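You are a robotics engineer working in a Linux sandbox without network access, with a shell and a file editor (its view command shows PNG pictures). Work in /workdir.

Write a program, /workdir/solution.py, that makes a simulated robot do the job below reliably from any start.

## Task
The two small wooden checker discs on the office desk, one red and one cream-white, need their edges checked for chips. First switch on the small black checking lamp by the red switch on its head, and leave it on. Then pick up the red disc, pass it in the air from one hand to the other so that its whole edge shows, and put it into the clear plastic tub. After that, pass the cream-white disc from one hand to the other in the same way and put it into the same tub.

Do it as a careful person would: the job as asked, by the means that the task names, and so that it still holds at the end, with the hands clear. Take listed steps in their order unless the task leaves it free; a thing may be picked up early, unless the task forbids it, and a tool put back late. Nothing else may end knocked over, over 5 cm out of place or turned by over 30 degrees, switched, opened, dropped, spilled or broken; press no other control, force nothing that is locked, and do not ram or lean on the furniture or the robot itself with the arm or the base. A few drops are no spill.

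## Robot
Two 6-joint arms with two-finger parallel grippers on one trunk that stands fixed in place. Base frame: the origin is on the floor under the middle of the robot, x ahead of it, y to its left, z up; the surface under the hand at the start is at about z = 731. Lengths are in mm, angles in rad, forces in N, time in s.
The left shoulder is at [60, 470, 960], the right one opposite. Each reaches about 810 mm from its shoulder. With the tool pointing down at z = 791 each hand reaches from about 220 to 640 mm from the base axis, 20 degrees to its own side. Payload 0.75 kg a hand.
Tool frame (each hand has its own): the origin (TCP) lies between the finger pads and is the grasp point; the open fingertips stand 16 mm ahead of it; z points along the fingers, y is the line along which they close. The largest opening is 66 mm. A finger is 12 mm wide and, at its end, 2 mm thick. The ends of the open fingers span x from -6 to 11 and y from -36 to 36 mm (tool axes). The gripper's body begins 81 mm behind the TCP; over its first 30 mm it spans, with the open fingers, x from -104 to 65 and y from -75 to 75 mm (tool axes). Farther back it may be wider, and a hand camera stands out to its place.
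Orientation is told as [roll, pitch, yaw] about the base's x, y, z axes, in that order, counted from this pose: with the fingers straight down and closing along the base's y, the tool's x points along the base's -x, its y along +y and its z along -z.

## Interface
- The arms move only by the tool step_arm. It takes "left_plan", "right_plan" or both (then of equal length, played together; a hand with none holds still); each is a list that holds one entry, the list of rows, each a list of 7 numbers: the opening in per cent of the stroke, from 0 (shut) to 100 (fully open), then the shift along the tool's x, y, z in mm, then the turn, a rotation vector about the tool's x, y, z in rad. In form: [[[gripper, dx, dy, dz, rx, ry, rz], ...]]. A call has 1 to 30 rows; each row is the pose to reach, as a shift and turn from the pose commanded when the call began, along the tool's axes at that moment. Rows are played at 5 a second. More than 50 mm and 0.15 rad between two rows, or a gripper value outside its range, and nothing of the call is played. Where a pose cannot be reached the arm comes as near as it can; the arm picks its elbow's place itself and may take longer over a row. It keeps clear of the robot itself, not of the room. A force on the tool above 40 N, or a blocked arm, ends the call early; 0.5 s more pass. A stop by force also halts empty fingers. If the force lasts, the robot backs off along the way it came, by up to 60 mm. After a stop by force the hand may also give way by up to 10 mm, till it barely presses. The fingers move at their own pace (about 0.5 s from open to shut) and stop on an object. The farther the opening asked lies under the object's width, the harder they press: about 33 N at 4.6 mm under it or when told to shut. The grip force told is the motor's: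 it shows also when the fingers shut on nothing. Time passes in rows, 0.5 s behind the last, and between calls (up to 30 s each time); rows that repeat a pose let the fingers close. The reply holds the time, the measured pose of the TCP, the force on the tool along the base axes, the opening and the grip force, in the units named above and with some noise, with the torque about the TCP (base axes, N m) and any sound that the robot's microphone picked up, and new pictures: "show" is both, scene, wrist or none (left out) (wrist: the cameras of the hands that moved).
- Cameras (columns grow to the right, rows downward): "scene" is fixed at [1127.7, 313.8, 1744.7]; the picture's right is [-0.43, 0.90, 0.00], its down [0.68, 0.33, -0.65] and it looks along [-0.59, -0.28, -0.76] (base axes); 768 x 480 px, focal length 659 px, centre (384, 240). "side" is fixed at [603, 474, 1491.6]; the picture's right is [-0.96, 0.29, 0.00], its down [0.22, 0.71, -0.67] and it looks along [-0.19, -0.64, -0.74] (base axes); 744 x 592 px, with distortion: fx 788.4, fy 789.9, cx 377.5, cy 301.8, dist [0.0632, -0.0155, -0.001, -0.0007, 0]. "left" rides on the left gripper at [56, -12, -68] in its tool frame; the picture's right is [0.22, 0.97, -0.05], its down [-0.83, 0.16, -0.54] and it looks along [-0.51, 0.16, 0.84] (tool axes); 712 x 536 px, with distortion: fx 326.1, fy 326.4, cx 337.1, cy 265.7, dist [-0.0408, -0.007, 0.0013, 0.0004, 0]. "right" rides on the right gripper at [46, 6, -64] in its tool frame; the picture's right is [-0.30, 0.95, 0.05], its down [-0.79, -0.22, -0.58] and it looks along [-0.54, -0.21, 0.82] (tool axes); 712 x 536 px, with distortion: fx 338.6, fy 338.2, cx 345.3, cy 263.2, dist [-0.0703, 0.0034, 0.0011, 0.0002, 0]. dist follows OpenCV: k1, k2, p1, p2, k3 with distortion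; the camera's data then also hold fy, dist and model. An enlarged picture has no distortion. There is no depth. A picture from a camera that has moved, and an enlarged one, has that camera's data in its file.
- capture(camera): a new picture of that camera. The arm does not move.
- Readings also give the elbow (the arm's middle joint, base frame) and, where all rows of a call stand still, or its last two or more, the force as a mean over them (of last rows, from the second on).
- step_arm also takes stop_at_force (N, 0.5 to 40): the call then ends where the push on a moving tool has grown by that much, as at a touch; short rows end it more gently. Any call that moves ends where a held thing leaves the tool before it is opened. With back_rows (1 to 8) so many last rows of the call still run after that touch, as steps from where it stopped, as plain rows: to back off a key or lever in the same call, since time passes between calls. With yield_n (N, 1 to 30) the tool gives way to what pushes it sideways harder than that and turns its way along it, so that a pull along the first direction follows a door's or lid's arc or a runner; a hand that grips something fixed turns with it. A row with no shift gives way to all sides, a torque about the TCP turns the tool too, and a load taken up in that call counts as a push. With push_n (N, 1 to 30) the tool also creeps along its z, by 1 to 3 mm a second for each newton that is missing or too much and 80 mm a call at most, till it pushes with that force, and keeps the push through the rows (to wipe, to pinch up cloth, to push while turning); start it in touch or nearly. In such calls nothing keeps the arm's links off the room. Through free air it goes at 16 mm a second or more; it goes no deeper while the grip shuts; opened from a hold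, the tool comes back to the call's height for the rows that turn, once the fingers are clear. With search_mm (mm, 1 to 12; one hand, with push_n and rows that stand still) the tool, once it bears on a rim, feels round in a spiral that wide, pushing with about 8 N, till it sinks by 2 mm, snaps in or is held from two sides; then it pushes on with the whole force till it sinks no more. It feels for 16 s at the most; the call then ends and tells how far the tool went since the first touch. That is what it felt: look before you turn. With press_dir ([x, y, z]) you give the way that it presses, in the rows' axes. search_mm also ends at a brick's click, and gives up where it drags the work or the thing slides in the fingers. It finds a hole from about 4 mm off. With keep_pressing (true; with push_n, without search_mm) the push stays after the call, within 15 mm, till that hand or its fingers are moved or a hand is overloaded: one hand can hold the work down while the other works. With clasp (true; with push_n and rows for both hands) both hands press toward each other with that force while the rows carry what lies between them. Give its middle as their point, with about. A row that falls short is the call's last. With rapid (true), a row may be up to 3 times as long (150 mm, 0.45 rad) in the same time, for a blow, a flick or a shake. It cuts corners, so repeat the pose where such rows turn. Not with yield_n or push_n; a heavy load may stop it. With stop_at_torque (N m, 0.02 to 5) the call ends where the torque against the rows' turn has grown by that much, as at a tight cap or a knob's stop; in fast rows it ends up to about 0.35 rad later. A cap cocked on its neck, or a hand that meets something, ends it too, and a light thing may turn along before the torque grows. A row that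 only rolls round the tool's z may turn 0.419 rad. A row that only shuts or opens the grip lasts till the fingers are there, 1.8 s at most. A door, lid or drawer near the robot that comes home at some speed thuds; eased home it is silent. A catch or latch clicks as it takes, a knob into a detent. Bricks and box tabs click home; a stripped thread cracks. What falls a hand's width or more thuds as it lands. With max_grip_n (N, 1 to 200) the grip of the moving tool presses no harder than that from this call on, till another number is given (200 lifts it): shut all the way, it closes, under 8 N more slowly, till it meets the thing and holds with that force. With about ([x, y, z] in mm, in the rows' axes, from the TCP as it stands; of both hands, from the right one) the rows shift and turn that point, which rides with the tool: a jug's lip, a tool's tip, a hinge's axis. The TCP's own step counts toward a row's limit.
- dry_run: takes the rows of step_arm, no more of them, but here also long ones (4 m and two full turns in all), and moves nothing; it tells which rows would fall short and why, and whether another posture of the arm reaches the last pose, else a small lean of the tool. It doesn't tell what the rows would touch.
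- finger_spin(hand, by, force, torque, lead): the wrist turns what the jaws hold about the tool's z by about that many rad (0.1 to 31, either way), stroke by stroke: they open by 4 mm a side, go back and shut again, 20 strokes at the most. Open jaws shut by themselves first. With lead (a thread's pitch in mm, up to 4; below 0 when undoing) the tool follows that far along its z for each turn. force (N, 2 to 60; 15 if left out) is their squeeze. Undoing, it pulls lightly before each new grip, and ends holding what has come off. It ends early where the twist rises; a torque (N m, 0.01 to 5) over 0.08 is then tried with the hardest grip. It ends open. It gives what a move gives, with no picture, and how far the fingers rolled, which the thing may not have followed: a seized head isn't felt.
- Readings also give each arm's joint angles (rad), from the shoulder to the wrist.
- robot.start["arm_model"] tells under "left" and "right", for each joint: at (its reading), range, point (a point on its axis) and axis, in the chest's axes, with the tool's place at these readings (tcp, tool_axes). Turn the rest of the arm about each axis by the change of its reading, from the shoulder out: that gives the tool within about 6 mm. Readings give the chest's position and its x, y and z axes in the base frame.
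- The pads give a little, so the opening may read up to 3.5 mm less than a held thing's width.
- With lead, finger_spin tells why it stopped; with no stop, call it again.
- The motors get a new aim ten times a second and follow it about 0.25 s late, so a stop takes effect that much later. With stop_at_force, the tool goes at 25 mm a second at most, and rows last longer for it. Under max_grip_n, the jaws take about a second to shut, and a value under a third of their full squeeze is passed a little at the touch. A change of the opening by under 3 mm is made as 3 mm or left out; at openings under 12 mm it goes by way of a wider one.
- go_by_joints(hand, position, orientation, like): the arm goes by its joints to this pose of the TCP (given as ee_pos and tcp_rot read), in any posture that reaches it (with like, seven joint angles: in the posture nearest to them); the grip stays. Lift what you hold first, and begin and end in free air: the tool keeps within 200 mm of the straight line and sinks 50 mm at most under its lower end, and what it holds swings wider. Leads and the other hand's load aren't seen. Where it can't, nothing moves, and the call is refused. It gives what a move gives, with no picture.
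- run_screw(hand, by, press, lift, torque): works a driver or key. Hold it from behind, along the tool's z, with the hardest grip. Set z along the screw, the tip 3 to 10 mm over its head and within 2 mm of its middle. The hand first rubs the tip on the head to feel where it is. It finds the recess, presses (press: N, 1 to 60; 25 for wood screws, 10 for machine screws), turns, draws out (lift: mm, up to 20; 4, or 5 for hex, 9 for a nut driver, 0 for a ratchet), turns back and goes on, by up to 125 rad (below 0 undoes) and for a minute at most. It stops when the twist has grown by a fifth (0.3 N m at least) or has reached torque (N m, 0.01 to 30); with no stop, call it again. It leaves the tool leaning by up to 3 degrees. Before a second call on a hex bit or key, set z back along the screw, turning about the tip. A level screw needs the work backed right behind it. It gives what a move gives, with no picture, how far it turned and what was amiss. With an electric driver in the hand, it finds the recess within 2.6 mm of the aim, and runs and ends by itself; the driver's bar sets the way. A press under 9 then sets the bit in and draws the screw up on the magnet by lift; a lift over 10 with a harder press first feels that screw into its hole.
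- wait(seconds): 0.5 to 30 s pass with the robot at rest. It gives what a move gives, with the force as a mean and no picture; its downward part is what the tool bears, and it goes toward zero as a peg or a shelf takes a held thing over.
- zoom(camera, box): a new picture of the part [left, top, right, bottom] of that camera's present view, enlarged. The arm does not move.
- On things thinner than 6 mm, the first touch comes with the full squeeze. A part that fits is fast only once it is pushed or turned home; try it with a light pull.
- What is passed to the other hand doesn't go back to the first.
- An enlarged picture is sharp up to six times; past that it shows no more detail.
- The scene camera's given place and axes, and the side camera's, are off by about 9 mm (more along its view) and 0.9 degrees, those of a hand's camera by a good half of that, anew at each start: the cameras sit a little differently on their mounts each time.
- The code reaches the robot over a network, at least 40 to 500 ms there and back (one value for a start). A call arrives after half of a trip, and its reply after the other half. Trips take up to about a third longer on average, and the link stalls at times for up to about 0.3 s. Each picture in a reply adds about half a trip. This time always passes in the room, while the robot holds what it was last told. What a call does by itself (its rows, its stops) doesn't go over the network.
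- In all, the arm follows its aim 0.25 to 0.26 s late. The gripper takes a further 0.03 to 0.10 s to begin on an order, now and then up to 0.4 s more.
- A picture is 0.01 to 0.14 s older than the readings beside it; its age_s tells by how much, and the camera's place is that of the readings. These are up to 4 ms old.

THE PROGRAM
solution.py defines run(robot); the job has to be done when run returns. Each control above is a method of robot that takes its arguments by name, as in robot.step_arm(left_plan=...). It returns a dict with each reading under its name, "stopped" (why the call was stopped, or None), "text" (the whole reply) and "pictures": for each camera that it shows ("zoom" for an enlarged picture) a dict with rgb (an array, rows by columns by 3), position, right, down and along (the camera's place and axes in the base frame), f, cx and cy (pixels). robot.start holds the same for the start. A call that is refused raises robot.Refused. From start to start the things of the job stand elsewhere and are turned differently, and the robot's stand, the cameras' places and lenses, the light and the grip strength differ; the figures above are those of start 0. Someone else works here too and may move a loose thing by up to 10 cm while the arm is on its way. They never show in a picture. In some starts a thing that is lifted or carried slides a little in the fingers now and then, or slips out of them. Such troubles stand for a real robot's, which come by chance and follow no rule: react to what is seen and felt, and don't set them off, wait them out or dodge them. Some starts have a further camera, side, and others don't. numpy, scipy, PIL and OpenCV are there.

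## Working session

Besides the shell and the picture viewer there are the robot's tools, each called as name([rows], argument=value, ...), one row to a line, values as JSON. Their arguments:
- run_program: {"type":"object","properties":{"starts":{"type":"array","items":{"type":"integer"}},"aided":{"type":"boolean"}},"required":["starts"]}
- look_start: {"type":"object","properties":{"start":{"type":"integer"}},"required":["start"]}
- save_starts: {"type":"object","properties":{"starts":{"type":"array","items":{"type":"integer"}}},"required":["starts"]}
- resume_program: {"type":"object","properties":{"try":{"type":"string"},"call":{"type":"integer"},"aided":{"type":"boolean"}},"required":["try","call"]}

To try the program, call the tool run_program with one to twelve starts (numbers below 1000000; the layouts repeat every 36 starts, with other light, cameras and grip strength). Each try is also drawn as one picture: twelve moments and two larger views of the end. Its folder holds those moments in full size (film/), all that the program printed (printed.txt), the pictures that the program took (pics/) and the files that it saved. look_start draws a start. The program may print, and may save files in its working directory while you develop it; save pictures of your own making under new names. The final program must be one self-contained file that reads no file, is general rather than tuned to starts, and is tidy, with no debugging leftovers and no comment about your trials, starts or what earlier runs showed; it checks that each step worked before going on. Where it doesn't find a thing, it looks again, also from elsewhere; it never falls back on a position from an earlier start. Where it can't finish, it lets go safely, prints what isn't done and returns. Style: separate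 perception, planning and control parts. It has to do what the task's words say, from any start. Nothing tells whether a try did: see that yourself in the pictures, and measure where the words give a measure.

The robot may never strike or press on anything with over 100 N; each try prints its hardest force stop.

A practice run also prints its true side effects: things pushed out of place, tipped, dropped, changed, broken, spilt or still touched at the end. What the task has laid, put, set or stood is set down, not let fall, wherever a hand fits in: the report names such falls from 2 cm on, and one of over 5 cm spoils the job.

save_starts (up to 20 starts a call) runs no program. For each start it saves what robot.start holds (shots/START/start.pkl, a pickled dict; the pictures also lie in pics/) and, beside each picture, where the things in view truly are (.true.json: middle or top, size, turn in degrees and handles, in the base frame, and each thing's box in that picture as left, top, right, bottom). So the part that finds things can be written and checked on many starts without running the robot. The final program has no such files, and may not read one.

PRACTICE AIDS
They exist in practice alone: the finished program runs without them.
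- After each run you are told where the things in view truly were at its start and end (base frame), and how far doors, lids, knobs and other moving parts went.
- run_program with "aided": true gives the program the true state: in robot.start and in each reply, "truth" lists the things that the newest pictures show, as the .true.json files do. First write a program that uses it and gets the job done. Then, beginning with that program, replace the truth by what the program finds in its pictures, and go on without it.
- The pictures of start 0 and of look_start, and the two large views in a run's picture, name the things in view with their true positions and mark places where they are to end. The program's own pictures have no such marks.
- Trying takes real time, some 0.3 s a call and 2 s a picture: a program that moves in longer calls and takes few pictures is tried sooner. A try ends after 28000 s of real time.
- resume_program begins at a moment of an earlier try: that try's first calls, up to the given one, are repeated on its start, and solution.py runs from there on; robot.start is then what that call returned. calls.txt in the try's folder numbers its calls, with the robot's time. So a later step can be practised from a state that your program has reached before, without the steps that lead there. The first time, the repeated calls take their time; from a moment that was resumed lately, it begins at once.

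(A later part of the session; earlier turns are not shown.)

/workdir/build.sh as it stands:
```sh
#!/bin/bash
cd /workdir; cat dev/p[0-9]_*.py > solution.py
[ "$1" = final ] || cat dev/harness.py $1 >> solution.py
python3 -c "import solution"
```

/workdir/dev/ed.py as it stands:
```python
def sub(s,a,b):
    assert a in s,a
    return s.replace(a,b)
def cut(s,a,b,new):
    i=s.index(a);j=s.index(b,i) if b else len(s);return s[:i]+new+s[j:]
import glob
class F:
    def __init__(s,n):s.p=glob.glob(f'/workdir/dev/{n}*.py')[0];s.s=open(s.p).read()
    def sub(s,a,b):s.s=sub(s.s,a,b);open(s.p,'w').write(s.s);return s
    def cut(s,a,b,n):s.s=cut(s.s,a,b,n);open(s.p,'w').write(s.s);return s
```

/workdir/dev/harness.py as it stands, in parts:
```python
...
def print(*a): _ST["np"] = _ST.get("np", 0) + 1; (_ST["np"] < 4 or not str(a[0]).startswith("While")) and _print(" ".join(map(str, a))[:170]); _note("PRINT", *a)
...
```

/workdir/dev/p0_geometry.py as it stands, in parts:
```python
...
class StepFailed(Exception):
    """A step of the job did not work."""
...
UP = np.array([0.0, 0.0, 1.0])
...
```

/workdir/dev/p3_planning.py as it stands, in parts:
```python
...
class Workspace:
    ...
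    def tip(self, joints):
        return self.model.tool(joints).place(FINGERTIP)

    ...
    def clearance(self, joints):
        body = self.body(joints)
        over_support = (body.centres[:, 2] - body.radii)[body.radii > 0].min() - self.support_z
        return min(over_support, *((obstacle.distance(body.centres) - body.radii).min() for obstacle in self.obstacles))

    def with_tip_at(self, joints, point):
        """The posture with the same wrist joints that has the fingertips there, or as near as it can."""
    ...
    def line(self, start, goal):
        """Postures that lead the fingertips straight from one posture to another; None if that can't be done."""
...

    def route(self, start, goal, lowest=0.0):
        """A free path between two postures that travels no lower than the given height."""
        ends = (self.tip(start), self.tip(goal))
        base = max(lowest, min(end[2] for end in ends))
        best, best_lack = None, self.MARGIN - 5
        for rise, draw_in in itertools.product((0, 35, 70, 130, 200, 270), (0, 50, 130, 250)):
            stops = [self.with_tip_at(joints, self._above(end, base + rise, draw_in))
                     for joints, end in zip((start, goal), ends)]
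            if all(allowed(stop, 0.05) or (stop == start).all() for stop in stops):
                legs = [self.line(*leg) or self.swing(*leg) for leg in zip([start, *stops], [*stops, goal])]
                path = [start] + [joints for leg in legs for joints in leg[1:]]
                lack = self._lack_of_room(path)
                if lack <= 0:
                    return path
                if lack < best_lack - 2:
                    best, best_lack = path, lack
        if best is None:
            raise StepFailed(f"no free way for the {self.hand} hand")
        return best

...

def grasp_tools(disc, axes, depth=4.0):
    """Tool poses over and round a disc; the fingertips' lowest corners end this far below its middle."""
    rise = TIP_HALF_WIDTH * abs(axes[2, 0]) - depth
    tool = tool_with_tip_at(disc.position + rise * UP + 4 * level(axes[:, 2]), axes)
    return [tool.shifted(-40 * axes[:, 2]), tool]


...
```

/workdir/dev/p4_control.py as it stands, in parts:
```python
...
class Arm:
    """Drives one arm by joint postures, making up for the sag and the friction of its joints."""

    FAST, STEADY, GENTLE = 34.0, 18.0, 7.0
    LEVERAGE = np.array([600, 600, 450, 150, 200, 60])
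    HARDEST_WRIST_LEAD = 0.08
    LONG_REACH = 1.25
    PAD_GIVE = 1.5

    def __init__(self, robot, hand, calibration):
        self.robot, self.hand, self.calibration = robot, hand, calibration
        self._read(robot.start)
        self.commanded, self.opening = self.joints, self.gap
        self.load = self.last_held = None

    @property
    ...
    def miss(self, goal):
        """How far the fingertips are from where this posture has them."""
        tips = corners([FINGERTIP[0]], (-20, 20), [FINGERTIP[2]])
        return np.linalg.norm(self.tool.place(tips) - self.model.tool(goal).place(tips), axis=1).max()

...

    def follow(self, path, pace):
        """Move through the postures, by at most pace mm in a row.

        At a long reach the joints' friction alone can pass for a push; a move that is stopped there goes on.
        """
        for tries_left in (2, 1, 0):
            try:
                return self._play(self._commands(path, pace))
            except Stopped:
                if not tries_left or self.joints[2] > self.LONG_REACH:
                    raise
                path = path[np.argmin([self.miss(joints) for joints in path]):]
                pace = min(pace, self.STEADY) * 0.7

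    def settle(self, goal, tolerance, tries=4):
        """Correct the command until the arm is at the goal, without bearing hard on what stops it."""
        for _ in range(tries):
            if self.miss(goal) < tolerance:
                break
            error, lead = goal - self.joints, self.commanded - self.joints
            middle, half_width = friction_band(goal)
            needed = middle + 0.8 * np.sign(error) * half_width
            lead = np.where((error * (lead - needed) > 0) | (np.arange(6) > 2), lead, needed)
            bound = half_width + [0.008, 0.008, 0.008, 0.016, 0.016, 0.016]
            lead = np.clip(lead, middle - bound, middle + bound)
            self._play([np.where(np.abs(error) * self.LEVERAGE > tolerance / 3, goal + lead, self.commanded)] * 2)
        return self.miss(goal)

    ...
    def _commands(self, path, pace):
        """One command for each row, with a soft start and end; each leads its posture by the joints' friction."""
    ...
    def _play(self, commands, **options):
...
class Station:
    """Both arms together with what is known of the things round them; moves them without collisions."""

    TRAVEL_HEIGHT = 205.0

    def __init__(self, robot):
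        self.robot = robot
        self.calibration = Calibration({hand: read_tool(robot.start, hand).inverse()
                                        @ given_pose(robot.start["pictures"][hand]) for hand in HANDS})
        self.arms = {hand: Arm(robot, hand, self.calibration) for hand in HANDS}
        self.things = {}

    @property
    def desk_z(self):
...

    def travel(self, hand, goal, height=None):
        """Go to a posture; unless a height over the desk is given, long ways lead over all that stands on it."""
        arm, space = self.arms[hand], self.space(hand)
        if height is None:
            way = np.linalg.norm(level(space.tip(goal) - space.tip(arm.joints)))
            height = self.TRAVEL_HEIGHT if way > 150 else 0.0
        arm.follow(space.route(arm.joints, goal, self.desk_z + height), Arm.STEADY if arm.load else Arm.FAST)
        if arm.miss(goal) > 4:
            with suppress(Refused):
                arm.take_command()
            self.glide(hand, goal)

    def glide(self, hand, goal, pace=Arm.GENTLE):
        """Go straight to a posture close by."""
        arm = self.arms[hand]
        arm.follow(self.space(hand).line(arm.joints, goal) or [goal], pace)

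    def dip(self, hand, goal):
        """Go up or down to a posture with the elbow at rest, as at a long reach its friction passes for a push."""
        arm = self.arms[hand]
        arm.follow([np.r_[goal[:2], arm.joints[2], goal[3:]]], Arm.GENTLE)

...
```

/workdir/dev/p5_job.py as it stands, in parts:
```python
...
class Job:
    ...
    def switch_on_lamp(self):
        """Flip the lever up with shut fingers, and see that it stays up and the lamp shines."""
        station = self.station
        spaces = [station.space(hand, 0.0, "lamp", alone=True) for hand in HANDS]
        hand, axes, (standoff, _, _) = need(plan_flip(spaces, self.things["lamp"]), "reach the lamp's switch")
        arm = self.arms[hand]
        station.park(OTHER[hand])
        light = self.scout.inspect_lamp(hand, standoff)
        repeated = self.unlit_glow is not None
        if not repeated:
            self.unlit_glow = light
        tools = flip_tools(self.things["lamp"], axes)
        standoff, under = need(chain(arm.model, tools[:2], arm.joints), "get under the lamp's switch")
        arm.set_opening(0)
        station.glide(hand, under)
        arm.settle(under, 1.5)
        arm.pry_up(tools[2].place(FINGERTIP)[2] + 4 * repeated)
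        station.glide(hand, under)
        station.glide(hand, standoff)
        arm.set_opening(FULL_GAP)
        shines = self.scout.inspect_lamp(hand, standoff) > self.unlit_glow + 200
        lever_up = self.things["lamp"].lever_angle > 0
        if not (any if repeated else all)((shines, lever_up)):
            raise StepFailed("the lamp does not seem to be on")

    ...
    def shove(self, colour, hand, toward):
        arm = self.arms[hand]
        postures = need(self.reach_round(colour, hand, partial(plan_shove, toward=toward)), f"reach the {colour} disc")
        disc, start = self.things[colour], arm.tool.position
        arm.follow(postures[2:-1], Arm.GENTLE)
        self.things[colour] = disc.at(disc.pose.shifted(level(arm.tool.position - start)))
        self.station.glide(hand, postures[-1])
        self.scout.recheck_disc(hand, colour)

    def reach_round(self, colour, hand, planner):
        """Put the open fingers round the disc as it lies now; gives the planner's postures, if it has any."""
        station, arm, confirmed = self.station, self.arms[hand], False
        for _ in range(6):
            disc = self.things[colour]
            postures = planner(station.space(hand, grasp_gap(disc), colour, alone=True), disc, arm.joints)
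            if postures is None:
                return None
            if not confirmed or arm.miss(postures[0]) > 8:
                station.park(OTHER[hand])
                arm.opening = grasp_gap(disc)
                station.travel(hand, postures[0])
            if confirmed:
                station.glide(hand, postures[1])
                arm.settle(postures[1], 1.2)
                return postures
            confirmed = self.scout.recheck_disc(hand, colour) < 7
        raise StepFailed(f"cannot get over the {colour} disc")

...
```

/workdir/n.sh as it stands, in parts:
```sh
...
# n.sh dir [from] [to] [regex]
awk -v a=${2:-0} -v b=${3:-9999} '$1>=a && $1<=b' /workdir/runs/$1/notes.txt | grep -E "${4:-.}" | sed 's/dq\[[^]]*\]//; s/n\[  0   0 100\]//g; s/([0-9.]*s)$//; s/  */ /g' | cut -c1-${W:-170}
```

```bash
cd /workdir && for d in runs/01[678]_start*; do grep -E "settle|follow" $d/notes.txt | awk -v d=${d#runs/} '/follow/{f=$0} /settle/{print d, f, "|", $0}' | sed 's/dq\[[^]]*\]//g; s/\[ */[/g; s/  */ /g' | python3 -c "
import sys,re
for l in sys.stdin:
    t=re.findall(r'tip\[([^]]*)\]',l); 
    if float(t[1].split()[2])<12:
        d=re.findall(r' d\[([^]]*)\]',l);F=re.findall(r'F\[([^]]*)\]',l);n=re.findall(r'(\d+) [\d.]+ (?:follow|settle)',l)
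        print(l.split()[0],int(n[1])-int(n[0]),'|',d[0],'|',d[1],'| z',t[1].split()[2],'F',F[0].split()[2],F[1].split()[2])
"; done
```

```text
016_start14 1 | -0.8 -0.2 0.9 | 0.1 0.2 -0.3 | z 4. F 7 7
016_start14 1 | -0.4 -0.9 0.8 | 0.5 -0.3 0.2 | z 3.1 F 6 7
016_start14 1 | -0.7 -0.5 1.6 | -0.5 0. -0.6 | z 2.6 F 7 7
016_start14 1 | -0.6 0.3 1.1 | 0.1 0.4 -0.1 | z 4.3 F 6 7
016_start14 2 | -0.1 -1. 0.9 | 0.1 0.1 0.2 | z 3.4 F 6 7
016_start21 1 | -0.6 -1.2 0.1 | 0.4 0.5 0.3 | z 3.2 F 8 7
016_start21 2 | 0.8 -0.2 1.7 | -0.5 0.2 -0.4 | z 1.6 F 5 4
016_start21 4 | 0.1 -0.8 1.2 | -0.6 0.3 -0.4 | z 2.9 F 7 -8
016_start21 1 | 0. -1.1 0.6 | -0.3 -0.7 0.2 | z 4. F 8 9
016_start25 1 | -0.4 -2.2 -0.4 | -0.1 -0.3 -0.2 | z 2.6 F 5 7
016_start25 1 | -0.1 -0.3 1.2 | 0.7 0.4 -0.2 | z 3. F 8 8
016_start25 0 | -0.7 -0. 0.4 | -0.7 -0. 0.4 | z 3.7 F 7 7
016_start25 1 | -0.6 0.3 1.2 | 0.4 -0.7 0.3 | z 3.6 F 6 6
016_start25 1 | -0.7 -1. -0.3 | -0.2 -0.9 -0.3 | z 2.6 F 6 7
016_start8 0 | -0.7 -0.9 0.3 | -0.7 -0.9 0.3 | z 3.1 F 7 7
016_start8 2 | 0.3 -1.1 1.1 | -0.2 -0.4 -0.2 | z 4.2 F 8 4
016_start8 0 | 0.1 0.2 1.  | 0.1 0.2 1.  | z 5.3 F 8 8
016_start8 1 | 0.4 -0.2 1.7 | 0.7 -0.2 0.2 | z 4.6 F 7 6
016_start8 0 | -0.3 -0.7 0.5 | -0.3 -0.7 0.5 | z 3.4 F 6 6
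017_start10 1 | 0.3 0. 1.5 | 0.5 0.5 0.7 | z 3.6 F 8 6
017_start10 1 | 0.5 0.3 1.6 | 0.3 0.3 -0.8 | z 2.1 F 8 5
017_start11 1 | -0.2 -0.6 1.  | 0.1 0.2 0.1 | z 2.9 F 6 8
017_start11 0 | 0.2 0.6 0.7 | 0.2 0.6 0.7 | z 3.6 F 6 6
017_start12 4 | -0.7 -0.6 1.3 | 0.5 0.9 1.2 | z 4.1 F 9 10
017_start15 1 | -1. -0.2 0.5 | 0. -0. 0.4 | z 3.2 F 9 8
017_start15 0 | -0.4 -0.5 0.4 | -0.4 -0.5 0.4 | z 3.3 F 8 8
017_start16 2 | -0.1 1.2 0.7 | 0.6 -0.1 0.4 | z 3.3 F 10 -11
017_start16 1 | -2.7 0.9 0.  | 0.1 0.4 0.4 | z 3.3 F 7 8
017_start17 3 | 0.1 0.4 1.4 | -0.1 -0.5 -0.  | z 1.3 F 9 -14
017_start17 1 | -1.4 -0.8 0.1 | -0.6 -0.5 0.2 | z 2.7 F 11 11
017_start18 0 | -0.4 0.2 0.5 | -0.4 0.2 0.5 | z 3.4 F 6 6
017_start18 2 | 1.6 -0.7 1.4 | 0.8 0.3 -0.1 | z 4.3 F 5 -9
017_start18 1 | -1.5 -0.7 0.1 | -0.2 -0.1 0.3 | z 3.1 F 5 6
018_start12 0 | -0.7 -0.6 0.6 | -0.7 -0.6 0.6 | z 3.5 F 8 8
018_start12 1 | 0.1 -0.9 1.  | -0.3 0.1 0.5 | z 2.7 F 6 10
018_start13 4 | 1.4 0.9 1.9 | 0.8 0.8 1.4 | z 4.3 F 8 10
018_start13 1 | 0. 0. 2.5 | 0.6 0.4 -0.6 | z 1.9 F 7 7
018_start20 2 | 0.5 0.4 1.2 | 0.5 -0.3 0.4 | z 2.5 F 6 -8
018_start20 4 | -0.8 -0.1 2.1 | 1.5 0. 1.4 | z 4.3 F 6 10
018_start22 3 | -0.4 -1.3 1.1 | -0.1 0.5 0.8 | z 3.3 F 7 -8
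018_start22 4 | -0.6 -0.3 1.4 | 0.1 0.7 1.2 | z 3.7 F 7 6
018_start23 4 | 1. 0.2 1.4 | 0.9 1.4 0.6 | z 1.9 F 8 8
018_start23 4 | 0.1 -0.9 1.2 | 2.1 0.4 1.1 | z 3.7 F 7 10
018_start24 4 | 2.7 -0.5 1.5 | 2.5 -0.8 1.4 | z 4.2 F 17 16
018_start24 4 | 1. -1.1 1.2 | 1.3 -0.8 1.2 | z 4. F 14 26
018_start24 4 | 2.1 -0.1 1.6 | 1.9 -0.7 1.1 | z 4. F 13 19
018_start24 4 | 0.1 -0.6 1.8 | 1. 0.9 1.5 | z 4.4 F 8 5
018_start26 1 | 0.2 -0.6 1.1 | 0.6 0.3 0.4 | z 2.1 F 7 11
018_start26 4 | -1. -0.5 1.2 | 1.4 0.9 1.2 | z 3.3 F 8 9
018_start27 4 | 0.2 -0.9 2.3 | 1.1 0.3 2.1 | z 3.4 F 11 26
018_start27 4 | 0.7 -0.6 1.5 | 1.6 -0.2 1.6 | z 5.2 F 9 5
```

```bash
cd /workdir && cat > /tmp/e.py <<'E'
exec(open('dev/ed.py').read())
F('p3').sub('def grasp_tools(disc, axes, depth=4.0):','def grasp_tools(disc, axes, depth=3.3):')
F('p4').sub('''    def dip(self, hand, goal):''','''    def descend(self, hand, goal):
        """Go to a posture just over a surface; fingers that meet the surface sooner are eased off it."""
        arm, space = self.arms[hand], self.space(hand)
        self.glide(hand, goal)
        arm.settle(goal, 1.2, tries=2)
        short = (space.tip(arm.joints) - space.tip(goal))[2]
        if short > 0.9:
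            self.glide(hand, space.with_tip_at(goal, space.tip(goal) + (short + 0.7) * UP))

    def dip(self, hand, goal):''')
F('p5').sub('''                station.glide(hand, postures[1])
                arm.settle(postures[1], 1.2)
''','''                station.descend(hand, postures[1])
''')
E
python3 /tmp/e.py && ./build.sh; cat > g.sh <<'E'
#!/bin/bash
# descents of the runs given
for d in "$@"; do echo == $d; grep -E "settle|follow|set_opening" /workdir/runs/$d/notes.txt | sed 's/dq\[[^]]*\]//g; s/\[ */[/g; s/  */ /g' | python3 -c "
import sys,re
low=False
for l in sys.stdin:
    t=re.findall(r'tip\[([^]]*)\]',l)
    if t:
        low=float(t[0].split()[2])<12
        if low: print(l.split()[2][0],re.findall(r' d\[([^]]*)\]',l)[0],'z',t[0].split()[2],'F',re.findall(r'F\[([^]]*)\]',l)[0].split()[2],end=' | ')
    elif low: print(l.split()[-1]); low=False
"; done
E
chmod +x g.sh
```

```text
(no output)
```

run_program(starts=[24,28,29,30,31,32,34,35])

```text
start 24: the program ran to its end; ended at 278 s after 120 calls; force stops 0; side effects: none; picture: runs/019_start24/film.png
truly, at the start (base frame, mm): bill lamp switch middle [531.0, -115.0, 873.0], turned to -25.0 degrees (shut -25.0, open 25.0); checker middle [278.0, -332.0, 732.0], turned 27.0 degrees; clear deli tub middle [717.0, 244.0, 761.0], turned -156.0 degrees; checker middle [475.0, -153.0, 732.0], turned 179.0 degrees; spare knob middle [548.0, -593.0, 969.0], turned -160.0 degrees; hose fitting middle [687.0, -458.0, 898.0], turned -75.0 degrees; top second spares cabinet drawer middle [646.0, -555.0, 975.0], slid to 0.0 (shut 0.0, open 125.0)
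truly, at the end (base frame, mm): bill lamp switch middle [531.0, -115.0, 885.0], turned to 25.0 degrees (shut -25.0, open 25.0); checker middle [713.0, 228.0, 735.0], turned -53.0 degrees; clear deli tub middle [718.0, 244.0, 761.0], turned -156.0 degrees; checker middle [735.0, 255.0, 736.0], turned -45.0 degrees; spare knob middle [548.0, -593.0, 969.0], turned -160.0 degrees; top third spares cabinet drawer middle [576.0, -622.0, 975.0], slid to 0.0 (shut 0.0, open 125.0); top right spares cabinet drawer middle [506.0, -689.0, 975.0], slid to 0.0 (shut 0.0, open 125.0); spare knob middle [577.0, -624.0, 969.0], turned -104.0 degrees; rubber foot middle [492.0, -675.0, 892.0], turned -105.0 degrees; second third spares cabinet drawer middle [576.0, -622.0, 902.0], slid to 0.0 (shut 0.0, open 125.0); top second spares cabinet drawer middle [646.0, -555.0, 975.0], slid to 0.0 (shut 0.0, open 125.0); second right spares cabinet drawer middle [506.0, -689.0, 902.0], slid to 0.0 (shut 0.0, open 125.0); second second spares cabinet drawer middle [646.0, -555.0, 902.0], slid to 0.0 (shut 0.0, open 125.0); tap washer middle [562.0, -608.0, 813.0], turned 150.0 degrees; rubber foot middle [522.0, -706.0, 892.0], turned 13.0 degrees
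truly, parts that move: bill lamp switch turns from -25 (shut) to 25 (open) degrees: -25 at the start, -25 to 25 on the way, 25 at the end; top second spares cabinet drawer slides from 0 (shut) to 125 (open) mm: 0 at the start, 0 to 0 on the way, 0 at the end; top office desk drawer slides from 0 (shut) to 525 (open) mm: 0 at the start, 0 to 0 on the way, 0 at the end; second second spares cabinet drawer slides from 0 (shut) to 125 (open) mm: 0 at the start, 0 to 0 on the way, 0 at the end; second third spares cabinet drawer slides from 0 (shut) to 125 (open) mm: 0 at the start, 0 to 0 on the way, 0 at the end; top third spares cabinet drawer slides from 0 (shut) to 125 (open) mm: 0 at the start, 0 to 0 on the way, 0 at the end; third second spares cabinet drawer slides from 0 (shut) to 125 (open) mm: 0 at the start, 0 to 0 on the way, 0 at the end; second left spares cabinet drawer slides from 0 (shut) to 125 (open) mm: 0 at the start, 0 to 0 on the way, 0 at the end
The lamp is on and both discs are in the tub.
calls 120 clock 278.1

start 28: the program ran to its end; ended at 304 s after 122 calls; force stops 0; side effects: none; picture: runs/019_start28/film.png
truly, at the start (base frame, mm): bill lamp switch middle [609.0, 101.0, 876.0], turned to -25.0 degrees (shut -25.0, open 25.0); checker middle [552.0, -267.0, 734.0], turned 68.0 degrees; clear deli tub middle [519.0, 352.0, 762.0], turned 172.0 degrees; checker middle [501.0, -39.0, 734.0], turned -131.0 degrees
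truly, at the end (base frame, mm): bill lamp switch middle [609.0, 101.0, 888.0], turned to 25.0 degrees (shut -25.0, open 25.0); checker middle [528.0, 324.0, 748.0], turned -147.0 degrees; clear deli tub middle [519.0, 352.0, 762.0], turned 172.0 degrees; checker middle [545.0, 345.0, 748.0], turned 99.0 degrees
truly, parts that move: bill lamp switch turns from -25 (shut) to 25 (open) degrees: -25 at the start, -25 to 25 on the way, 25 at the end; top office desk drawer slides from 0 (shut) to 525 (open) mm: 0 at the start, 0 to 0 on the way, 0 at the end; desk phone nine key slides from 0 (shut) to 2 (open) mm: -0 at the start, -0 to -0 on the way, -0 at the end; desk phone zero key slides from 0 (shut) to 2 (open) mm: -0 at the start, -0 to -0 on the way, -0 at the end; third left spares cabinet drawer slides from 0 (shut) to 125 (open) mm: 0 at the start, 0 to 0 on the way, 0 at the end; second left spares cabinet drawer slides from 0 (shut) to 125 (open) mm: 0 at the start, 0 to 0 on the way, 0 at the end; top left spares cabinet drawer slides from 0 (shut) to 125 (open) mm: 0 at the start, 0 to 0 on the way, 0 at the end; bottom left spares cabinet drawer slides from 0 (shut) to 125 (open) mm: 0 at the start, 0 to 0 on the way, 0 at the end
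The lamp is on and both discs are in the tub.
calls 122 clock 303.4

start 29: the program ran to its end; ended at 339 s after 136 calls; force stops 3, the hardest at 40 N; side effects: none; picture: runs/019_start29/film.png
truly, at the start (base frame, mm): bill lamp switch middle [562.0, -137.0, 877.0], turned to -25.0 degrees (shut -25.0, open 25.0); checker middle [398.0, -177.0, 736.0], turned -176.0 degrees; clear deli tub middle [609.0, 78.0, 765.0], turned 61.0 degrees; checker middle [492.0, -48.0, 736.0], turned -60.0 degrees
truly, at the end (base frame, mm): bill lamp switch middle [562.0, -137.0, 889.0], turned to 25.0 degrees (shut -25.0, open 25.0); checker middle [617.0, 79.0, 740.0], turned -58.0 degrees; clear deli tub middle [607.0, 80.0, 765.0], turned 63.0 degrees; checker middle [626.0, 63.0, 748.0], turned -174.0 degrees; top third spares cabinet drawer middle [586.0, -646.0, 979.0], slid to 0.0 (shut 0.0, open 125.0); top right spares cabinet drawer middle [514.0, -710.0, 979.0], slid to 0.0 (shut 0.0, open 125.0); second third spares cabinet drawer middle [586.0, -646.0, 906.0], slid to 0.0 (shut 0.0, open 125.0); second right spares cabinet drawer middle [514.0, -710.0, 906.0], slid to 0.0 (shut 0.0, open 125.0); top second spares cabinet drawer middle [659.0, -582.0, 979.0], slid to 0.0 (shut 0.0, open 125.0)
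truly, parts that move: bill lamp switch turns from -25 (shut) to 25 (open) degrees: -25 at the start, -25 to 25 on the way, 25 at the end; top office desk drawer slides from 0 (shut) to 525 (open) mm: 0 at the start, 0 to 0 on the way, 0 at the end; top left spares cabinet drawer slides from 0 (shut) to 125 (open) mm: 0 at the start, 0 to 0 on the way, 0 at the end; second left spares cabinet drawer slides from 0 (shut) to 125 (open) mm: 0 at the start, 0 to 0 on the way, 0 at the end; top second spares cabinet drawer slides from 0 (shut) to 125 (open) mm: 0 at the start, 0 to 0 on the way, 0 at the end; second second spares cabinet drawer slides from 0 (shut) to 125 (open) mm: 0 at the start, 0 to 0 on the way, 0 at the end; top third spares cabinet drawer slides from 0 (shut) to 125 (open) mm: 0 at the start, 0 to 0 on the way, 0 at the end; top right spares cabinet drawer slides from 0 (shut) to 125 (open) mm: 0 at the start, 0 to 0 on the way, 0 at the end
While passing the white disc over and into the tub: stopped in row 6 (left hand): the force on the tool passed its limit at 40 N (the readings are from after the stop); t
The lamp is on and both discs are in the tub.
calls 136 clock 338.5

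start 30: the program ran to its end; ended at 325 s after 127 calls; force stops 0; side effects: none; picture: runs/019_start30/film.png
truly, at the start (base frame, mm): bill lamp switch middle [625.0, 30.0, 868.0], turned to -25.0 degrees (shut -25.0, open 25.0); checker middle [363.0, -79.0, 727.0], turned 161.0 degrees; clear deli tub middle [610.0, 232.0, 755.0], turned -9.0 degrees; checker middle [446.0, -90.0, 727.0], turned 47.0 degrees; top office desk drawer middle [465.0, -244.0, 591.0], slid to 0.0 (shut 0.0, open 525.0)
truly, at the end (base frame, mm): bill lamp switch middle [625.0, 30.0, 880.0], turned to 25.0 degrees (shut -25.0, open 25.0); checker middle [621.0, 236.0, 731.0], turned -59.0 degrees; clear deli tub middle [610.0, 232.0, 755.0], turned -9.0 degrees; checker middle [618.0, 212.0, 737.0], turned 94.0 degrees; spare knob middle [689.0, -454.0, 965.0], turned -145.0 degrees; top right spares cabinet drawer middle [680.0, -542.0, 970.0], slid to 0.0 (shut 0.0, open 125.0); rubber foot middle [664.0, -530.0, 888.0], turned -97.0 degrees
truly, parts that move: bill lamp switch turns from -25 (shut) to 25 (open) degrees: -25 at the start, -25 to 25 on the way, 25 at the end; top office desk drawer slides from 0 (shut) to 525 (open) mm: 0 at the start, 0 to 0 on the way, 0 at the end; top second spares cabinet drawer slides from 0 (shut) to 125 (open) mm: 0 at the start, 0 to 0 on the way, 0 at the end; top third spares cabinet drawer slides from 0 (shut) to 125 (open) mm: 0 at the start, 0 to 0 on the way, 0 at the end; second second spares cabinet drawer slides from 0 (shut) to 125 (open) mm: 0 at the start, 0 to 0 on the way, 0 at the end; top left spares cabinet drawer slides from 0 (shut) to 125 (open) mm: 0 at the start, 0 to 0 on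 the way, 0 at the end; second third spares cabinet drawer slides from 0 (shut) to 125 (open) mm: 0 at the start, 0 to 0 on the way, 0 at the end; second left spares cabinet drawer slides from 0 (shut) to 125 (open) mm: 0 at the start, 0 to 0 on the way, 0 at the end
The lamp is on and both discs are in the tub.
calls 127 clock 324.4

start 31: the program ran to its end; ended at 307 s after 118 calls; force stops 0; side effects: none; picture: runs/019_start31/film.png
truly, at the start (base frame, mm): bill lamp switch middle [597.0, -29.0, 873.0], turned to -25.0 degrees (shut -25.0, open 25.0); checker middle [416.0, -87.0, 732.0], turned 140.0 degrees; clear deli tub middle [602.0, 218.0, 762.0], turned -30.0 degrees; checker middle [474.0, -214.0, 732.0], turned 79.0 degrees
truly, at the end (base frame, mm): bill lamp switch middle [597.0, -29.0, 885.0], turned to 25.0 degrees (shut -25.0, open 25.0); checker middle [618.0, 221.0, 736.0], turned 93.0 degrees; clear deli tub middle [602.0, 218.0, 762.0], turned -30.0 degrees; checker middle [627.0, 204.0, 749.0], turned -179.0 degrees; spare knob middle [681.0, -491.0, 970.0], turned -139.0 degrees; top right spares cabinet drawer middle [635.0, -603.0, 975.0], slid to 0.0 (shut 0.0, open 125.0); rubber foot middle [619.0, -590.0, 893.0], turned -99.0 degrees
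truly, parts that move: bill lamp switch turns from -25 (shut) to 25 (open) degrees: -25 at the start, -25 to 25 on the way, 25 at the end; top office desk drawer slides from 0 (shut) to 525 (open) mm: 0 at the start, 0 to 0 on the way, 0 at the end; top second spares cabinet drawer slides from 0 (shut) to 125 (open) mm: 0 at the start, 0 to 0 on the way, 0 at the end; second second spares cabinet drawer slides from 0 (shut) to 125 (open) mm: 0 at the start, 0 to 0 on the way, 0 at the end; top third spares cabinet drawer slides from 0 (shut) to 125 (open) mm: 0 at the start, 0 to 0 on the way, 0 at the end; top left spares cabinet drawer slides from 0 (shut) to 125 (open) mm: 0 at the start, 0 to 0 on the way, 0 at the end; second third spares cabinet drawer slides from 0 (shut) to 125 (open) mm: 0 at the start, 0 to 0 on the way, 0 at the end; second left spares cabinet drawer slides from 0 (shut) to 125 (open) mm: 0 at the start, 0 to 0 on the way, 0 at the end
The lamp is on and both discs are in the tub.
calls 118 clock 306.5

start 32: the program ran to its end; ended at 323 s after 124 calls; force stops 0; side effects: none; picture: runs/019_start32/film.png
truly, at the start (base frame, mm): bill lamp switch middle [585.0, -110.0, 876.0], turned to -25.0 degrees (shut -25.0, open 25.0); checker middle [312.0, -197.0, 735.0], turned 134.0 degrees; clear deli tub middle [684.0, 176.0, 765.0], turned 134.0 degrees; checker middle [434.0, -66.0, 735.0], turned 155.0 degrees; top office desk drawer middle [380.0, -353.0, 600.0], slid to 0.0 (shut 0.0, open 525.0)
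truly, at the end (base frame, mm): bill lamp switch middle [585.0, -110.0, 888.0], turned to 25.0 degrees (shut -25.0, open 25.0); checker middle [694.0, 171.0, 739.0], turned 37.0 degrees; clear deli tub middle [684.0, 176.0, 765.0], turned 134.0 degrees; checker middle [654.0, 175.0, 750.0], turned 123.0 degrees; spare knob middle [610.0, -578.0, 973.0], turned 170.0 degrees; top right spares cabinet drawer middle [542.0, -684.0, 978.0], slid to 0.0 (shut 0.0, open 125.0); rubber foot middle [528.0, -669.0, 896.0], turned -107.0 degrees; top third spares cabinet drawer middle [614.0, -619.0, 978.0], slid to 0.0 (shut 0.0, open 125.0); spare knob middle [616.0, -621.0, 973.0], turned -105.0 degrees; second right spares cabinet drawer middle [542.0, -684.0, 905.0], slid to 0.0 (shut 0.0, open 125.0); second third spares cabinet drawer middle [614.0, -619.0, 905.0], slid to 0.0 (shut 0.0, open 125.0)
truly, parts that move: bill lamp switch turns from -25 (shut) to 25 (open) degrees: -25 at the start, -25 to 25 on the way, 25 at the end; top office desk drawer slides from 0 (shut) to 525 (open) mm: 0 at the start, 0 to 0 on the way, 0 at the end; top second spares cabinet drawer slides from 0 (shut) to 125 (open) mm: 0 at the start, 0 to 0 on the way, 0 at the end; top left spares cabinet drawer slides from 0 (shut) to 125 (open) mm: 0 at the start, 0 to 0 on the way, 0 at the end; second second spares cabinet drawer slides from 0 (shut) to 125 (open) mm: 0 at the start, 0 to 0 on the way, 0 at the end; second left spares cabinet drawer slides from 0 (shut) to 125 (open) mm: 0 at the start, 0 to 0 on the way, 0 at the end; top third spares cabinet drawer slides from 0 (shut) to 125 (open) mm: 0 at the start, 0 to 0 on the way, 0 at the end; top right spares cabinet drawer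 slides from 0 (shut) to 125 (open) mm: 0 at the start, 0 to 0 on the way, 0 at the end
The lamp is on and both discs are in the tub.
calls 124 clock 323.1

start 34: the program ran to its end; ended at 327 s after 137 calls; force stops 6, the hardest at 40 N; side effects: none; picture: runs/019_start34/film.png
truly, at the start (base frame, mm): bill lamp switch middle [635.0, -21.0, 875.0], turned to -25.0 degrees (shut -25.0, open 25.0); checker middle [416.0, -309.0, 733.0], turned 38.0 degrees; clear deli tub middle [670.0, 226.0, 763.0], turned -110.0 degrees; checker middle [379.0, -102.0, 733.0], turned -50.0 degrees
truly, at the end (base frame, mm): bill lamp switch middle [635.0, -21.0, 886.0], turned to 25.0 degrees (shut -25.0, open 25.0); checker middle [691.0, 215.0, 750.0], turned -107.0 degrees; clear deli tub middle [669.0, 225.0, 763.0], turned -110.0 degrees; checker middle [678.0, 248.0, 750.0], turned 166.0 degrees
truly, parts that move: bill lamp switch turns from -25 (shut) to 25 (open) degrees: -25 at the start, -25 to 25 on the way, 25 at the end; top office desk drawer slides from 0 (shut) to 525 (open) mm: 0 at the start, 0 to 0 on the way, 0 at the end; top third spares cabinet drawer slides from 0 (shut) to 125 (open) mm: 0 at the start, 0 to 0 on the way, 0 at the end; second third spares cabinet drawer slides from 0 (shut) to 125 (open) mm: 0 at the start, 0 to 0 on the way, 0 at the end; top second spares cabinet drawer slides from 0 (shut) to 125 (open) mm: 0 at the start, 0 to 0 on the way, 0 at the end; top right spares cabinet drawer slides from 0 (shut) to 125 (open) mm: 0 at the start, 0 to 0 on the way, 0 at the end; second second spares cabinet drawer slides from 0 (shut) to 125 (open) mm: 0 at the start, 0 to 0 on the way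, 0 at the end; second right spares cabinet drawer slides from 0 (shut) to 125 (open) mm: 0 at the start, 0 to 0 on the way, 0 at the end
While passing the white disc over and into the tub: stopped in row 9 (left hand): the force on the tool passed its limit at 40 N (the readings are from after the stop); t
While passing the white disc over and into the tub: stopped in row 12 (left hand): the force on the tool passed its limit at 40 N (the readings are from after the stop); 
The lamp is on and both discs are in the tub.
calls 137 clock 327.3

start 35: the program ran to its end; ended at 300 s after 118 calls; force stops 0; side effects: none; picture: runs/019_start35/film.png
truly, at the start (base frame, mm): bill lamp switch middle [585.0, -126.0, 881.0], turned to -25.0 degrees (shut -25.0, open 25.0); checker middle [322.0, -200.0, 739.0], turned 110.0 degrees; clear deli tub middle [626.0, 98.0, 768.0], turned -137.0 degrees; checker middle [529.0, -203.0, 739.0], turned 22.0 degrees; spare knob middle [590.0, -592.0, 977.0], turned -153.0 degrees
truly, at the end (base frame, mm): bill lamp switch middle [585.0, -126.0, 893.0], turned to 25.0 degrees (shut -25.0, open 25.0); checker middle [654.0, 88.0, 756.0], turned 55.0 degrees; clear deli tub middle [627.0, 98.0, 768.0], turned -137.0 degrees; checker middle [622.0, 73.0, 756.0], turned 143.0 degrees; spare knob middle [590.0, -592.0, 977.0], turned -153.0 degrees; top right spares cabinet drawer middle [532.0, -698.0, 982.0], slid to 0.0 (shut 0.0, open 125.0); rubber foot middle [519.0, -683.0, 900.0], turned 72.0 degrees; top third spares cabinet drawer middle [605.0, -635.0, 982.0], slid to 0.0 (shut 0.0, open 125.0); spare knob middle [607.0, -637.0, 977.0], turned -106.0 degrees; second right spares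 cabinet drawer middle [532.0, -698.0, 909.0], slid to 0.0 (shut 0.0, open 125.0); second third spares cabinet drawer middle [605.0, -635.0, 909.0], slid to 0.0 (shut 0.0, open 125.0)
truly, parts that move: bill lamp switch turns from -25 (shut) to 25 (open) degrees: -25 at the start, -25 to 25 on the way, 25 at the end; top office desk drawer slides from 0 (shut) to 525 (open) mm: 0 at the start, 0 to 0 on the way, 0 at the end; top second spares cabinet drawer slides from 0 (shut) to 125 (open) mm: 0 at the start, 0 to 0 on the way, 0 at the end; top left spares cabinet drawer slides from 0 (shut) to 125 (open) mm: 0 at the start, 0 to 0 on the way, 0 at the end; second second spares cabinet drawer slides from 0 (shut) to 125 (open) mm: 0 at the start, 0 to 0 on the way, 0 at the end; second left spares cabinet drawer slides from 0 (shut) to 125 (open) mm: 0 at the start, 0 to 0 on the way, 0 at the end; top third spares cabinet drawer slides from 0 (shut) to 125 (open) mm: 0 at the start, 0 to 0 on the way, 0 at the end; second third spares cabinet drawer slides from 0 (shut) to 125 (open) mm: 0 at the start, 0 to 0 on the way, 0 at the end
The lamp is on and both discs are in the tub.
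calls 118 clock 299.6
```

```bash
cd /workdir && for s in 29 34; do echo == $s; grep -B5 -A3 'stopped in' runs/019_start$s/notes.txt | sed 's/n\[  0   0 100\]//g; s/([0-9.]*s)$//; s/  */ /g; s/the force on the tool.*//' | grep -v TRUE | cut -c1-190 | head -42; done; ./g.sh 019_start{24,28,29,30,31,32,34,35}
```

```text
== 29
122 310.6 set_opening left 17.0 -> 17.4
123 314.6 follow left miss 5.1 d[1.7 1.2 4.5] dq[ -1.8 -13.9 14.2 -3.9 -9.6 -0.2] tip[594.2 101.1 95.8] F[ 24 -16 -4]
123 314.6 > trace white
123 314.6 > look_into_tub left
123 314.6 > _look left
124 315.8 !! stopped in row 2 (left hand): 
126 318.4 !! stopped in row 4 (left hand): 
128 321.2 !! stopped in row 6 (left hand): 
129 322.2 PRINT While passing the white disc over and into the tub: stopped in row 6 (left hand): 
129 322.2 > recover
130 324.0 set_opening left 66.0 -> 66.0
131 326.0 set_opening right 66.0 -> 65.6
== 34
109 259.7 follow left miss 0.7 d[-0.1 0.7 -0.2] dq[-0.8 0.1 0.1 -0.4 1.6 -2.6] tip[649. 241.7 105.1] F[-34 12 -2]
109 259.7 > recheck_tub left
110 260.6 #69 fit_held_disc 0.98 white [ 2.7 -0.2 16. ] r17.9 n[ 0 100 -1] 
110 260.6 #70 fit_tub 1.00 tub [670.2 226.3 728.4] s1.057 
110 260.6 #71 plan_release [[668.6 240.7 845.9] az12 tilt22 xz-0.33 yz0.18, [682.3 241.1 777.1] az12 tilt25 xz-0.37 yz0.21] 
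111 268.5 !! stopped in row 10 (left hand): 
113 271.5 !! stopped in row 7 (left hand): 
115 274.6 !! stopped in row 9 (left hand): 
116 275.5 PRINT While passing the white disc over and into the tub: stopped in row 9 (left hand): 
116 275.5 > recover
117 277.4 set_opening right 66.0 -> 66.0
118 279.0 set_opening left 0.0 -> 8.0
118 279.0 > move_disc white
118 279.0 > put_in_tub left
118 279.0 > get_over_tub left
118 279.0 #72 plan_release [[668.6 240.7 845.9] az12 tilt22 xz-0.33 yz0.18, [682.3 241.1 777.1] az12 tilt25 xz-0.37 yz0.21] 
119 286.2 !! stopped in row 5 (left hand): 
121 289.2 !! stopped in row 8 (left hand): 
123 293.1 !! stopped in row 12 (left hand): 
124 293.9 PRINT While passing the white disc over and into the tub: stopped in row 12 (left hand): 
124 293.9 > recover
125 295.6 set_opening right 66.0 -> 66.0
126 297.3 set_opening left 0.0 -> 8.0
== 019_start24
f 2.7 0.2 0.8 z 4.4 F 9 | s -0.7 -0.3 0.  z 3.6 F 7 | 32.2
f 0.7 0.3 1.5 z 6. F 8 | s 0.4 -0.3 0.3 z 4.9 F 4 | 32.3
== 019_start28
f 0.6 0.5 2.  z 5.2 F 6 | s 0.5 0.7 0.9 z 4.1 F 7 | f -0.4 0. 0.6 z 5.4 F -11 | 29.0
f 0.4 -0.5 1.8 z 5.4 F 6 | s 0.4 0.2 0.8 z 4.4 F 7 | 29.7
== 019_start29
f -0.5 1. 1.3 z 5.2 F 8 | s 1.6 0.5 1.4 z 5.4 F 8 | f -1.6 0.2 -0.  z 6. F -11 | 28.6
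f -0.2 1.7 3.8 z 7.4 F 8 | s 0.2 2.3 3.6 z 7.2 F 12 | f -0.9 -1.2 -0.3 z 7.6 F -9 | 28.6
== 019_start30
f 0.4 0.6 0.  z 2.9 F 7 | s 0.4 0.6 0.  z 2.9 F 7 | 32.9
f 0.1 -1.2 1.2 z 4.4 F 8 | s 0.1 0.7 0.4 z 3.6 F 7 | 33.4
== 019_start31
f -1. -0.7 2.1 z 5.4 F 12 | s 0.8 1.3 2.2 z 5.4 F 17 | f 0.1 0.2 2.3 z 8.3 F -10 | 32.9
f -0.7 -1.2 1.1 z 4.4 F 10 | s 2.5 0.5 1.1 z 4.3 F 13 | f 0.9 0.8 2.1 z 7. F -10 | 32.2
== 019_start32
f -0.7 -0. 2.  z 5.5 F 12 | s 1. 1.9 1.8 z 5.3 F 16 | f -0.4 0.9 1.5 z 7.5 F -13 | 30.2
f -0.8 0.5 1.6 z 4.8 F 8 | s 1. 1.3 1.7 z 4.9 F 6 | f 0.1 -0.4 1.  z 6.6 F -11 | 29.5
== 019_start34
f 1. -0.6 1.2 z 3.6 F 7 | s 0.8 1.2 -0.1 z 2.3 F -10 | 33.0
f -0.4 0.4 0.4 z 3.6 F 7 | s -0.4 0.4 0.4 z 3.6 F 7 | 33.2
== 019_start35
f 0.2 0.8 2.  z 5.6 F 6 | s -0.4 0.5 0.1 z 3.7 F 9 | 32.4
f -1. -0.8 1.7 z 5.3 F 7 | s 0.2 0.2 -0.1 z 3.5 F 7 | 32.0
```

```bash
cd /workdir && cat > /tmp/e.py <<'E'
exec(open('dev/ed.py').read())
F('p4').cut('    def follow(self, path, pace):','    def settle(','''    def follow(self, path, pace):
        """Move through the postures, by at most pace mm in a row."""
        self._play(self._commands(path, pace))

''').sub('''    LONG_REACH = 1.25
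''','').sub('''    TRAVEL_HEIGHT = 205.0
''','''    TRAVEL_HEIGHT = 205.0
    STRETCHED_ELBOW = 1.25
''').sub('''    def travel(self, hand, goal, height=None):''','''    def follow(self, hand, path, pace):
        """Move through the postures.

        At a long reach the friction of the shoulder and the elbow together can pass for a push.
        A move that is stopped there goes on with these two joints moving by turns.
        """
        arm, stops = self.arms[hand], 0
        while path:
            try:
                if not stops or arm.joints[2] > self.STRETCHED_ELBOW:
                    return arm.follow(path, pace)
                for joints in self.space(hand).stair(arm.joints, path[0]):
                    arm.follow([joints], Arm.STEADY / (1 + stops))
                path = path[1:]
            except Stopped:
                stops += 1
                if stops > 4 or arm.joints[2] > self.STRETCHED_ELBOW:
                    raise
                path = path[np.argmin([arm.miss(joints) for joints in path]):]

    def travel(self, hand, goal, height=None):''').sub('''        arm.follow(space.route(arm.joints, goal, self.desk_z + height), Arm''','''        self.follow(hand, space.route(arm.joints, goal, self.desk_z + height), Arm''').sub('''        arm = self.arms[hand]
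        arm.follow(self.space(hand).line(arm.joints, goal) or [goal], pace)
''','''        self.follow(hand, self.space(hand).line(self.arms[hand].joints, goal) or [goal], pace)
''').sub('''        arm = self.arms[hand]
        arm.follow([np.r_[goal[:2], arm.joints[2], goal[3:]]], Arm.GENTLE)
''','''        self.follow(hand, [np.r_[goal[:2], self.arms[hand].joints[2], goal[3:]]], Arm.GENTLE)
''').sub('''"""Go up or down to a posture with the elbow at rest, as at a long reach its friction passes for a push."""''','''"""Go up or down to a posture with the elbow at rest."""''')
F('p3').sub('''    def route(self, start''','''    def stair(self, start, goal):
        """Postures that lead to one close by with the shoulder and the elbow moving by turns, the rising one first."""
        raised = np.r_[start[0], np.minimum(start, goal)[1:3], start[3:]]
        if np.prod((goal - start)[1:3]) >= 0:
            return [goal]
        if min(map(self.clearance, np.linspace(start, raised, 8))) < min(self.clearance(start) - 2, 5):
            raise StepFailed(f"no room over the {self.hand} hand")
        return [raised, goal]

    def route(self, start''')
F('p5').sub('arm.follow(postures[2:-1], Arm.GENTLE)','self.station.follow(hand, postures[2:-1], Arm.GENTLE)')
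E
python3 /tmp/e.py && ./build.sh; for d in runs/01[789]_start*; do grep -E "plan_grasp|settle" $d/notes.txt | awk -v d=${d#runs/} '/plan_grasp/{f=$0} /settle/{if(f)print d, f, "|", $0; f=""}' | sed 's/dq\[[^]]*\]//g; s/\[ */[/g; s/  */ /g' | python3 -c "
import sys,re
for l in sys.stdin:
    print(l.split()[0],re.findall(r'q\[([^]]*)\]',l)[0],'| dz',re.findall(r' d\[([^]]*)\]',l)[0].split()[2],'z',re.findall(r'tip\[([^]]*)\]',l)[0].split()[2])
"; done | column -c 160
```

```text
bash: column: command not found
Exception ignored on flushing sys.stdout:
BrokenPipeError: [Errno 32] Broken pipe
Exception ignored on flushing sys.stdout:
BrokenPipeError: [Errno 32] Broken pipe
Exception ignored on flushing sys.stdout:
BrokenPipeError: [Errno 32] Broken pipe
Exception ignored on flushing sys.stdout:
BrokenPipeError: [Errno 32] Broken pipe
Exception ignored on flushing sys.stdout:
BrokenPipeError: [Errno 32] Broken pipe
Exception ignored on flushing sys.stdout:
BrokenPipeError: [Errno 32] Broken pipe
Traceback (most recent call last):
  File "<string>", line 4, in <module>
    print(l.split()[0],re.findall(r'q\[([^]]*)\]',l)[0],'| dz',re.findall(r' d\[([^]]*)\]',l)[0].split()[2],'z',re.findall(r'tip\[([^]]*)\]',l)[0].split()[2])
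                       ~~~~~~~~~~~~~~~~~~~~~~~~~~~~~^^^
IndexError: list index out of range
Exception ignored on flushing sys.stdout:
BrokenPipeError: [Errno 32] Broken pipe
Exception ignored on flushing sys.stdout:
BrokenPipeError: [Errno 32] Broken pipe
Exception ignored on flushing sys.stdout:
BrokenPipeError: [Errno 32] Broken pipe
Exception ignored on flushing sys.stdout:
BrokenPipeError: [Errno 32] Broken pipe
Exception ignored on flushing sys.stdout:
BrokenPipeError: [Errno 32] Broken pipe
Exception ignored on flushing sys.stdout:
BrokenPipeError: [Errno 32] Broken pipe
Exception ignored on flushing sys.stdout:
BrokenPipeError: [Errno 32] Broken pipe
Exception ignored on flushing sys.stdout:
BrokenPipeError: [Errno 32] Broken pipe
Exception ignored on flushing sys.stdout:
BrokenPipeError: [Errno 32] Broken pipe
Exception ignored on flushing sys.stdout:
BrokenPipeError: [Errno 32] Broken pipe
Exception ignored on flushing sys.stdout:
BrokenPipeError: [Errno 32] Broken pipe
Exception ignored on flushing sys.stdout:
BrokenPipeError: [Errno 32] Broken pipe
Exception ignored on flushing sys.stdout:
BrokenPipeError: [Errno 32] Broken pipe
Exception ignored on flushing sys.stdout:
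BrokenPipeError: [Errno 32] Broken pipe
Exception ignored on flushing sys.stdout:
BrokenPipeError: [Errno 32] Broken pipe
Exception ignored on flushing sys.stdout:
BrokenPipeError: [Errno 32] Broken pipe
Exception ignored on flushing sys.stdout:
BrokenPipeError: [Errno 32] Broken pipe
```

```bash
cd /workdir && cat > /tmp/b.py <<'E'
import glob,re,sys
rows=[]
for d in sorted(glob.glob(sys.argv[1])):
    q=None
    for l in open(d+'/notes.txt'):
        if 'plan_grasp q' in l: q=[int(x) for x in re.findall(r'q\[([^]]*)\]',l)[0].split()]
        if ' settle ' in l and q:
            dz=float(re.findall(r' d\[([^]]*)\]',l)[0].split()[2]); z=float(re.findall(r'tip\[([^]]*)\]',l)[0].split()[2])
            rows.append((q[3],d[5:].replace('start',''),q,dz,z)); q=None
rows.sort()
for i in range(0,len(rows),2): print('   ||   '.join('%-7s %-28s %4.1f %4.1f'%(r[1],' '.join(map(str,r[2])),r[3],r[4]) for r in rows[i:i+2]))
E
python3 /tmp/b.py 'runs/01[789]_start*'
```

```text
018_24  9 25 141 -120 -34 26          1.2  4.0   ||   018_24  9 25 141 -120 -34 27          1.4  4.2
018_24  10 25 141 -120 -34 26         1.1  4.0   ||   019_24  9 24 141 -120 -34 27          0.0  3.6
019_29  53 62 53 -34 58 86            3.6  7.2   ||   017_16  42 42 95 -5 11 0              0.4  3.3
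019_30  46 44 92 -5 20 -1             0.4  3.6   ||   019_30  54 39 101 -5 21 -1            0.0  2.9
017_11  51 38 104 -3 8 -2             0.1  2.9   ||   017_12  51 41 97 -3 13 3              1.2  4.1
017_15  47 37 108 -3 4 1              0.4  3.3   ||   018_12  40 33 111 -3 18 3             0.5  2.7
018_12  51 41 97 -3 13 4              0.6  3.5   ||   018_13  29 43 89 -3 20 -3            -0.6  1.9
017_11  33 42 95 -2 12 -2             0.7  3.6   ||   018_20  31 41 96 -2 14 1              1.4  4.3
018_20  55 31 114 -2 17 1             0.4  2.5   ||   019_28  23 41 95 -2 19 0              0.9  4.1
019_28  45 53 73 -2 25 0              0.8  4.4   ||   017_10  37 37 109 -1 2 -1            -0.8  2.1
017_15  31 33 119 -1 -3 -1            0.4  3.2   ||   017_18  49 63 50 -1 36 1              0.3  3.1
017_18  58 43 93 -1 13 2              0.5  3.4   ||   019_32  48 43 91 -1 20 -1             1.7  4.9
017_10  30 29 127 0 -9 -2             0.7  3.6   ||   018_22  35 38 101 0 15 0              0.8  3.3
018_22  53 43 91 0 20 0               1.2  3.7   ||   019_24  37 40 112 0 -16 1             0.3  4.9
019_35  30 41 97 0 13 -2             -0.1  3.5   ||   018_27  31 23 134 1 14 -2             2.1  3.4
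019_34  23 27 122 1 17 4             -0.1  2.3   ||   019_34  48 35 108 2 14 3              0.4  3.6
018_23  30 20 136 3 13 -3             0.6  1.9   ||   018_23  38 40 98 3 17 -3              1.1  3.7
017_17  36 19 139 4 12 -4            -0.0  1.3   ||   019_31  30 37 106 4 15 0              1.1  4.3
019_31  45 41 96 4 20 -1              2.2  5.4   ||   017_17  50 33 114 5 9 -5              0.2  2.7
018_26  44 25 127 5 15 0              0.4  2.1   ||   018_26  48 30 116 5 16 0              1.2  3.3
017_16  34 25 139 36 -17 -21          0.4  3.3   ||   018_24  33 40 101 42 15 -57           1.5  4.4
019_29  47 32 123 62 -14 -44          1.4  5.4   ||   018_27  29 50 86 67 15 -83            1.6  5.2
019_32  58 26 134 78 -20 -43          1.8  5.3   ||   018_13  49 28 125 80 15 -121          1.4  4.3
019_35  56 26 132 83 -18 -49          0.1  3.7
```

```bash
cd /workdir && python3 - <<'E'
exec(open('dev/ed.py').read())
F('p4').sub('space.tip(goal) + (short + 0.7) * UP','space.tip(goal) + short * UP')
E
./build.sh
```

```text
(no output)
```

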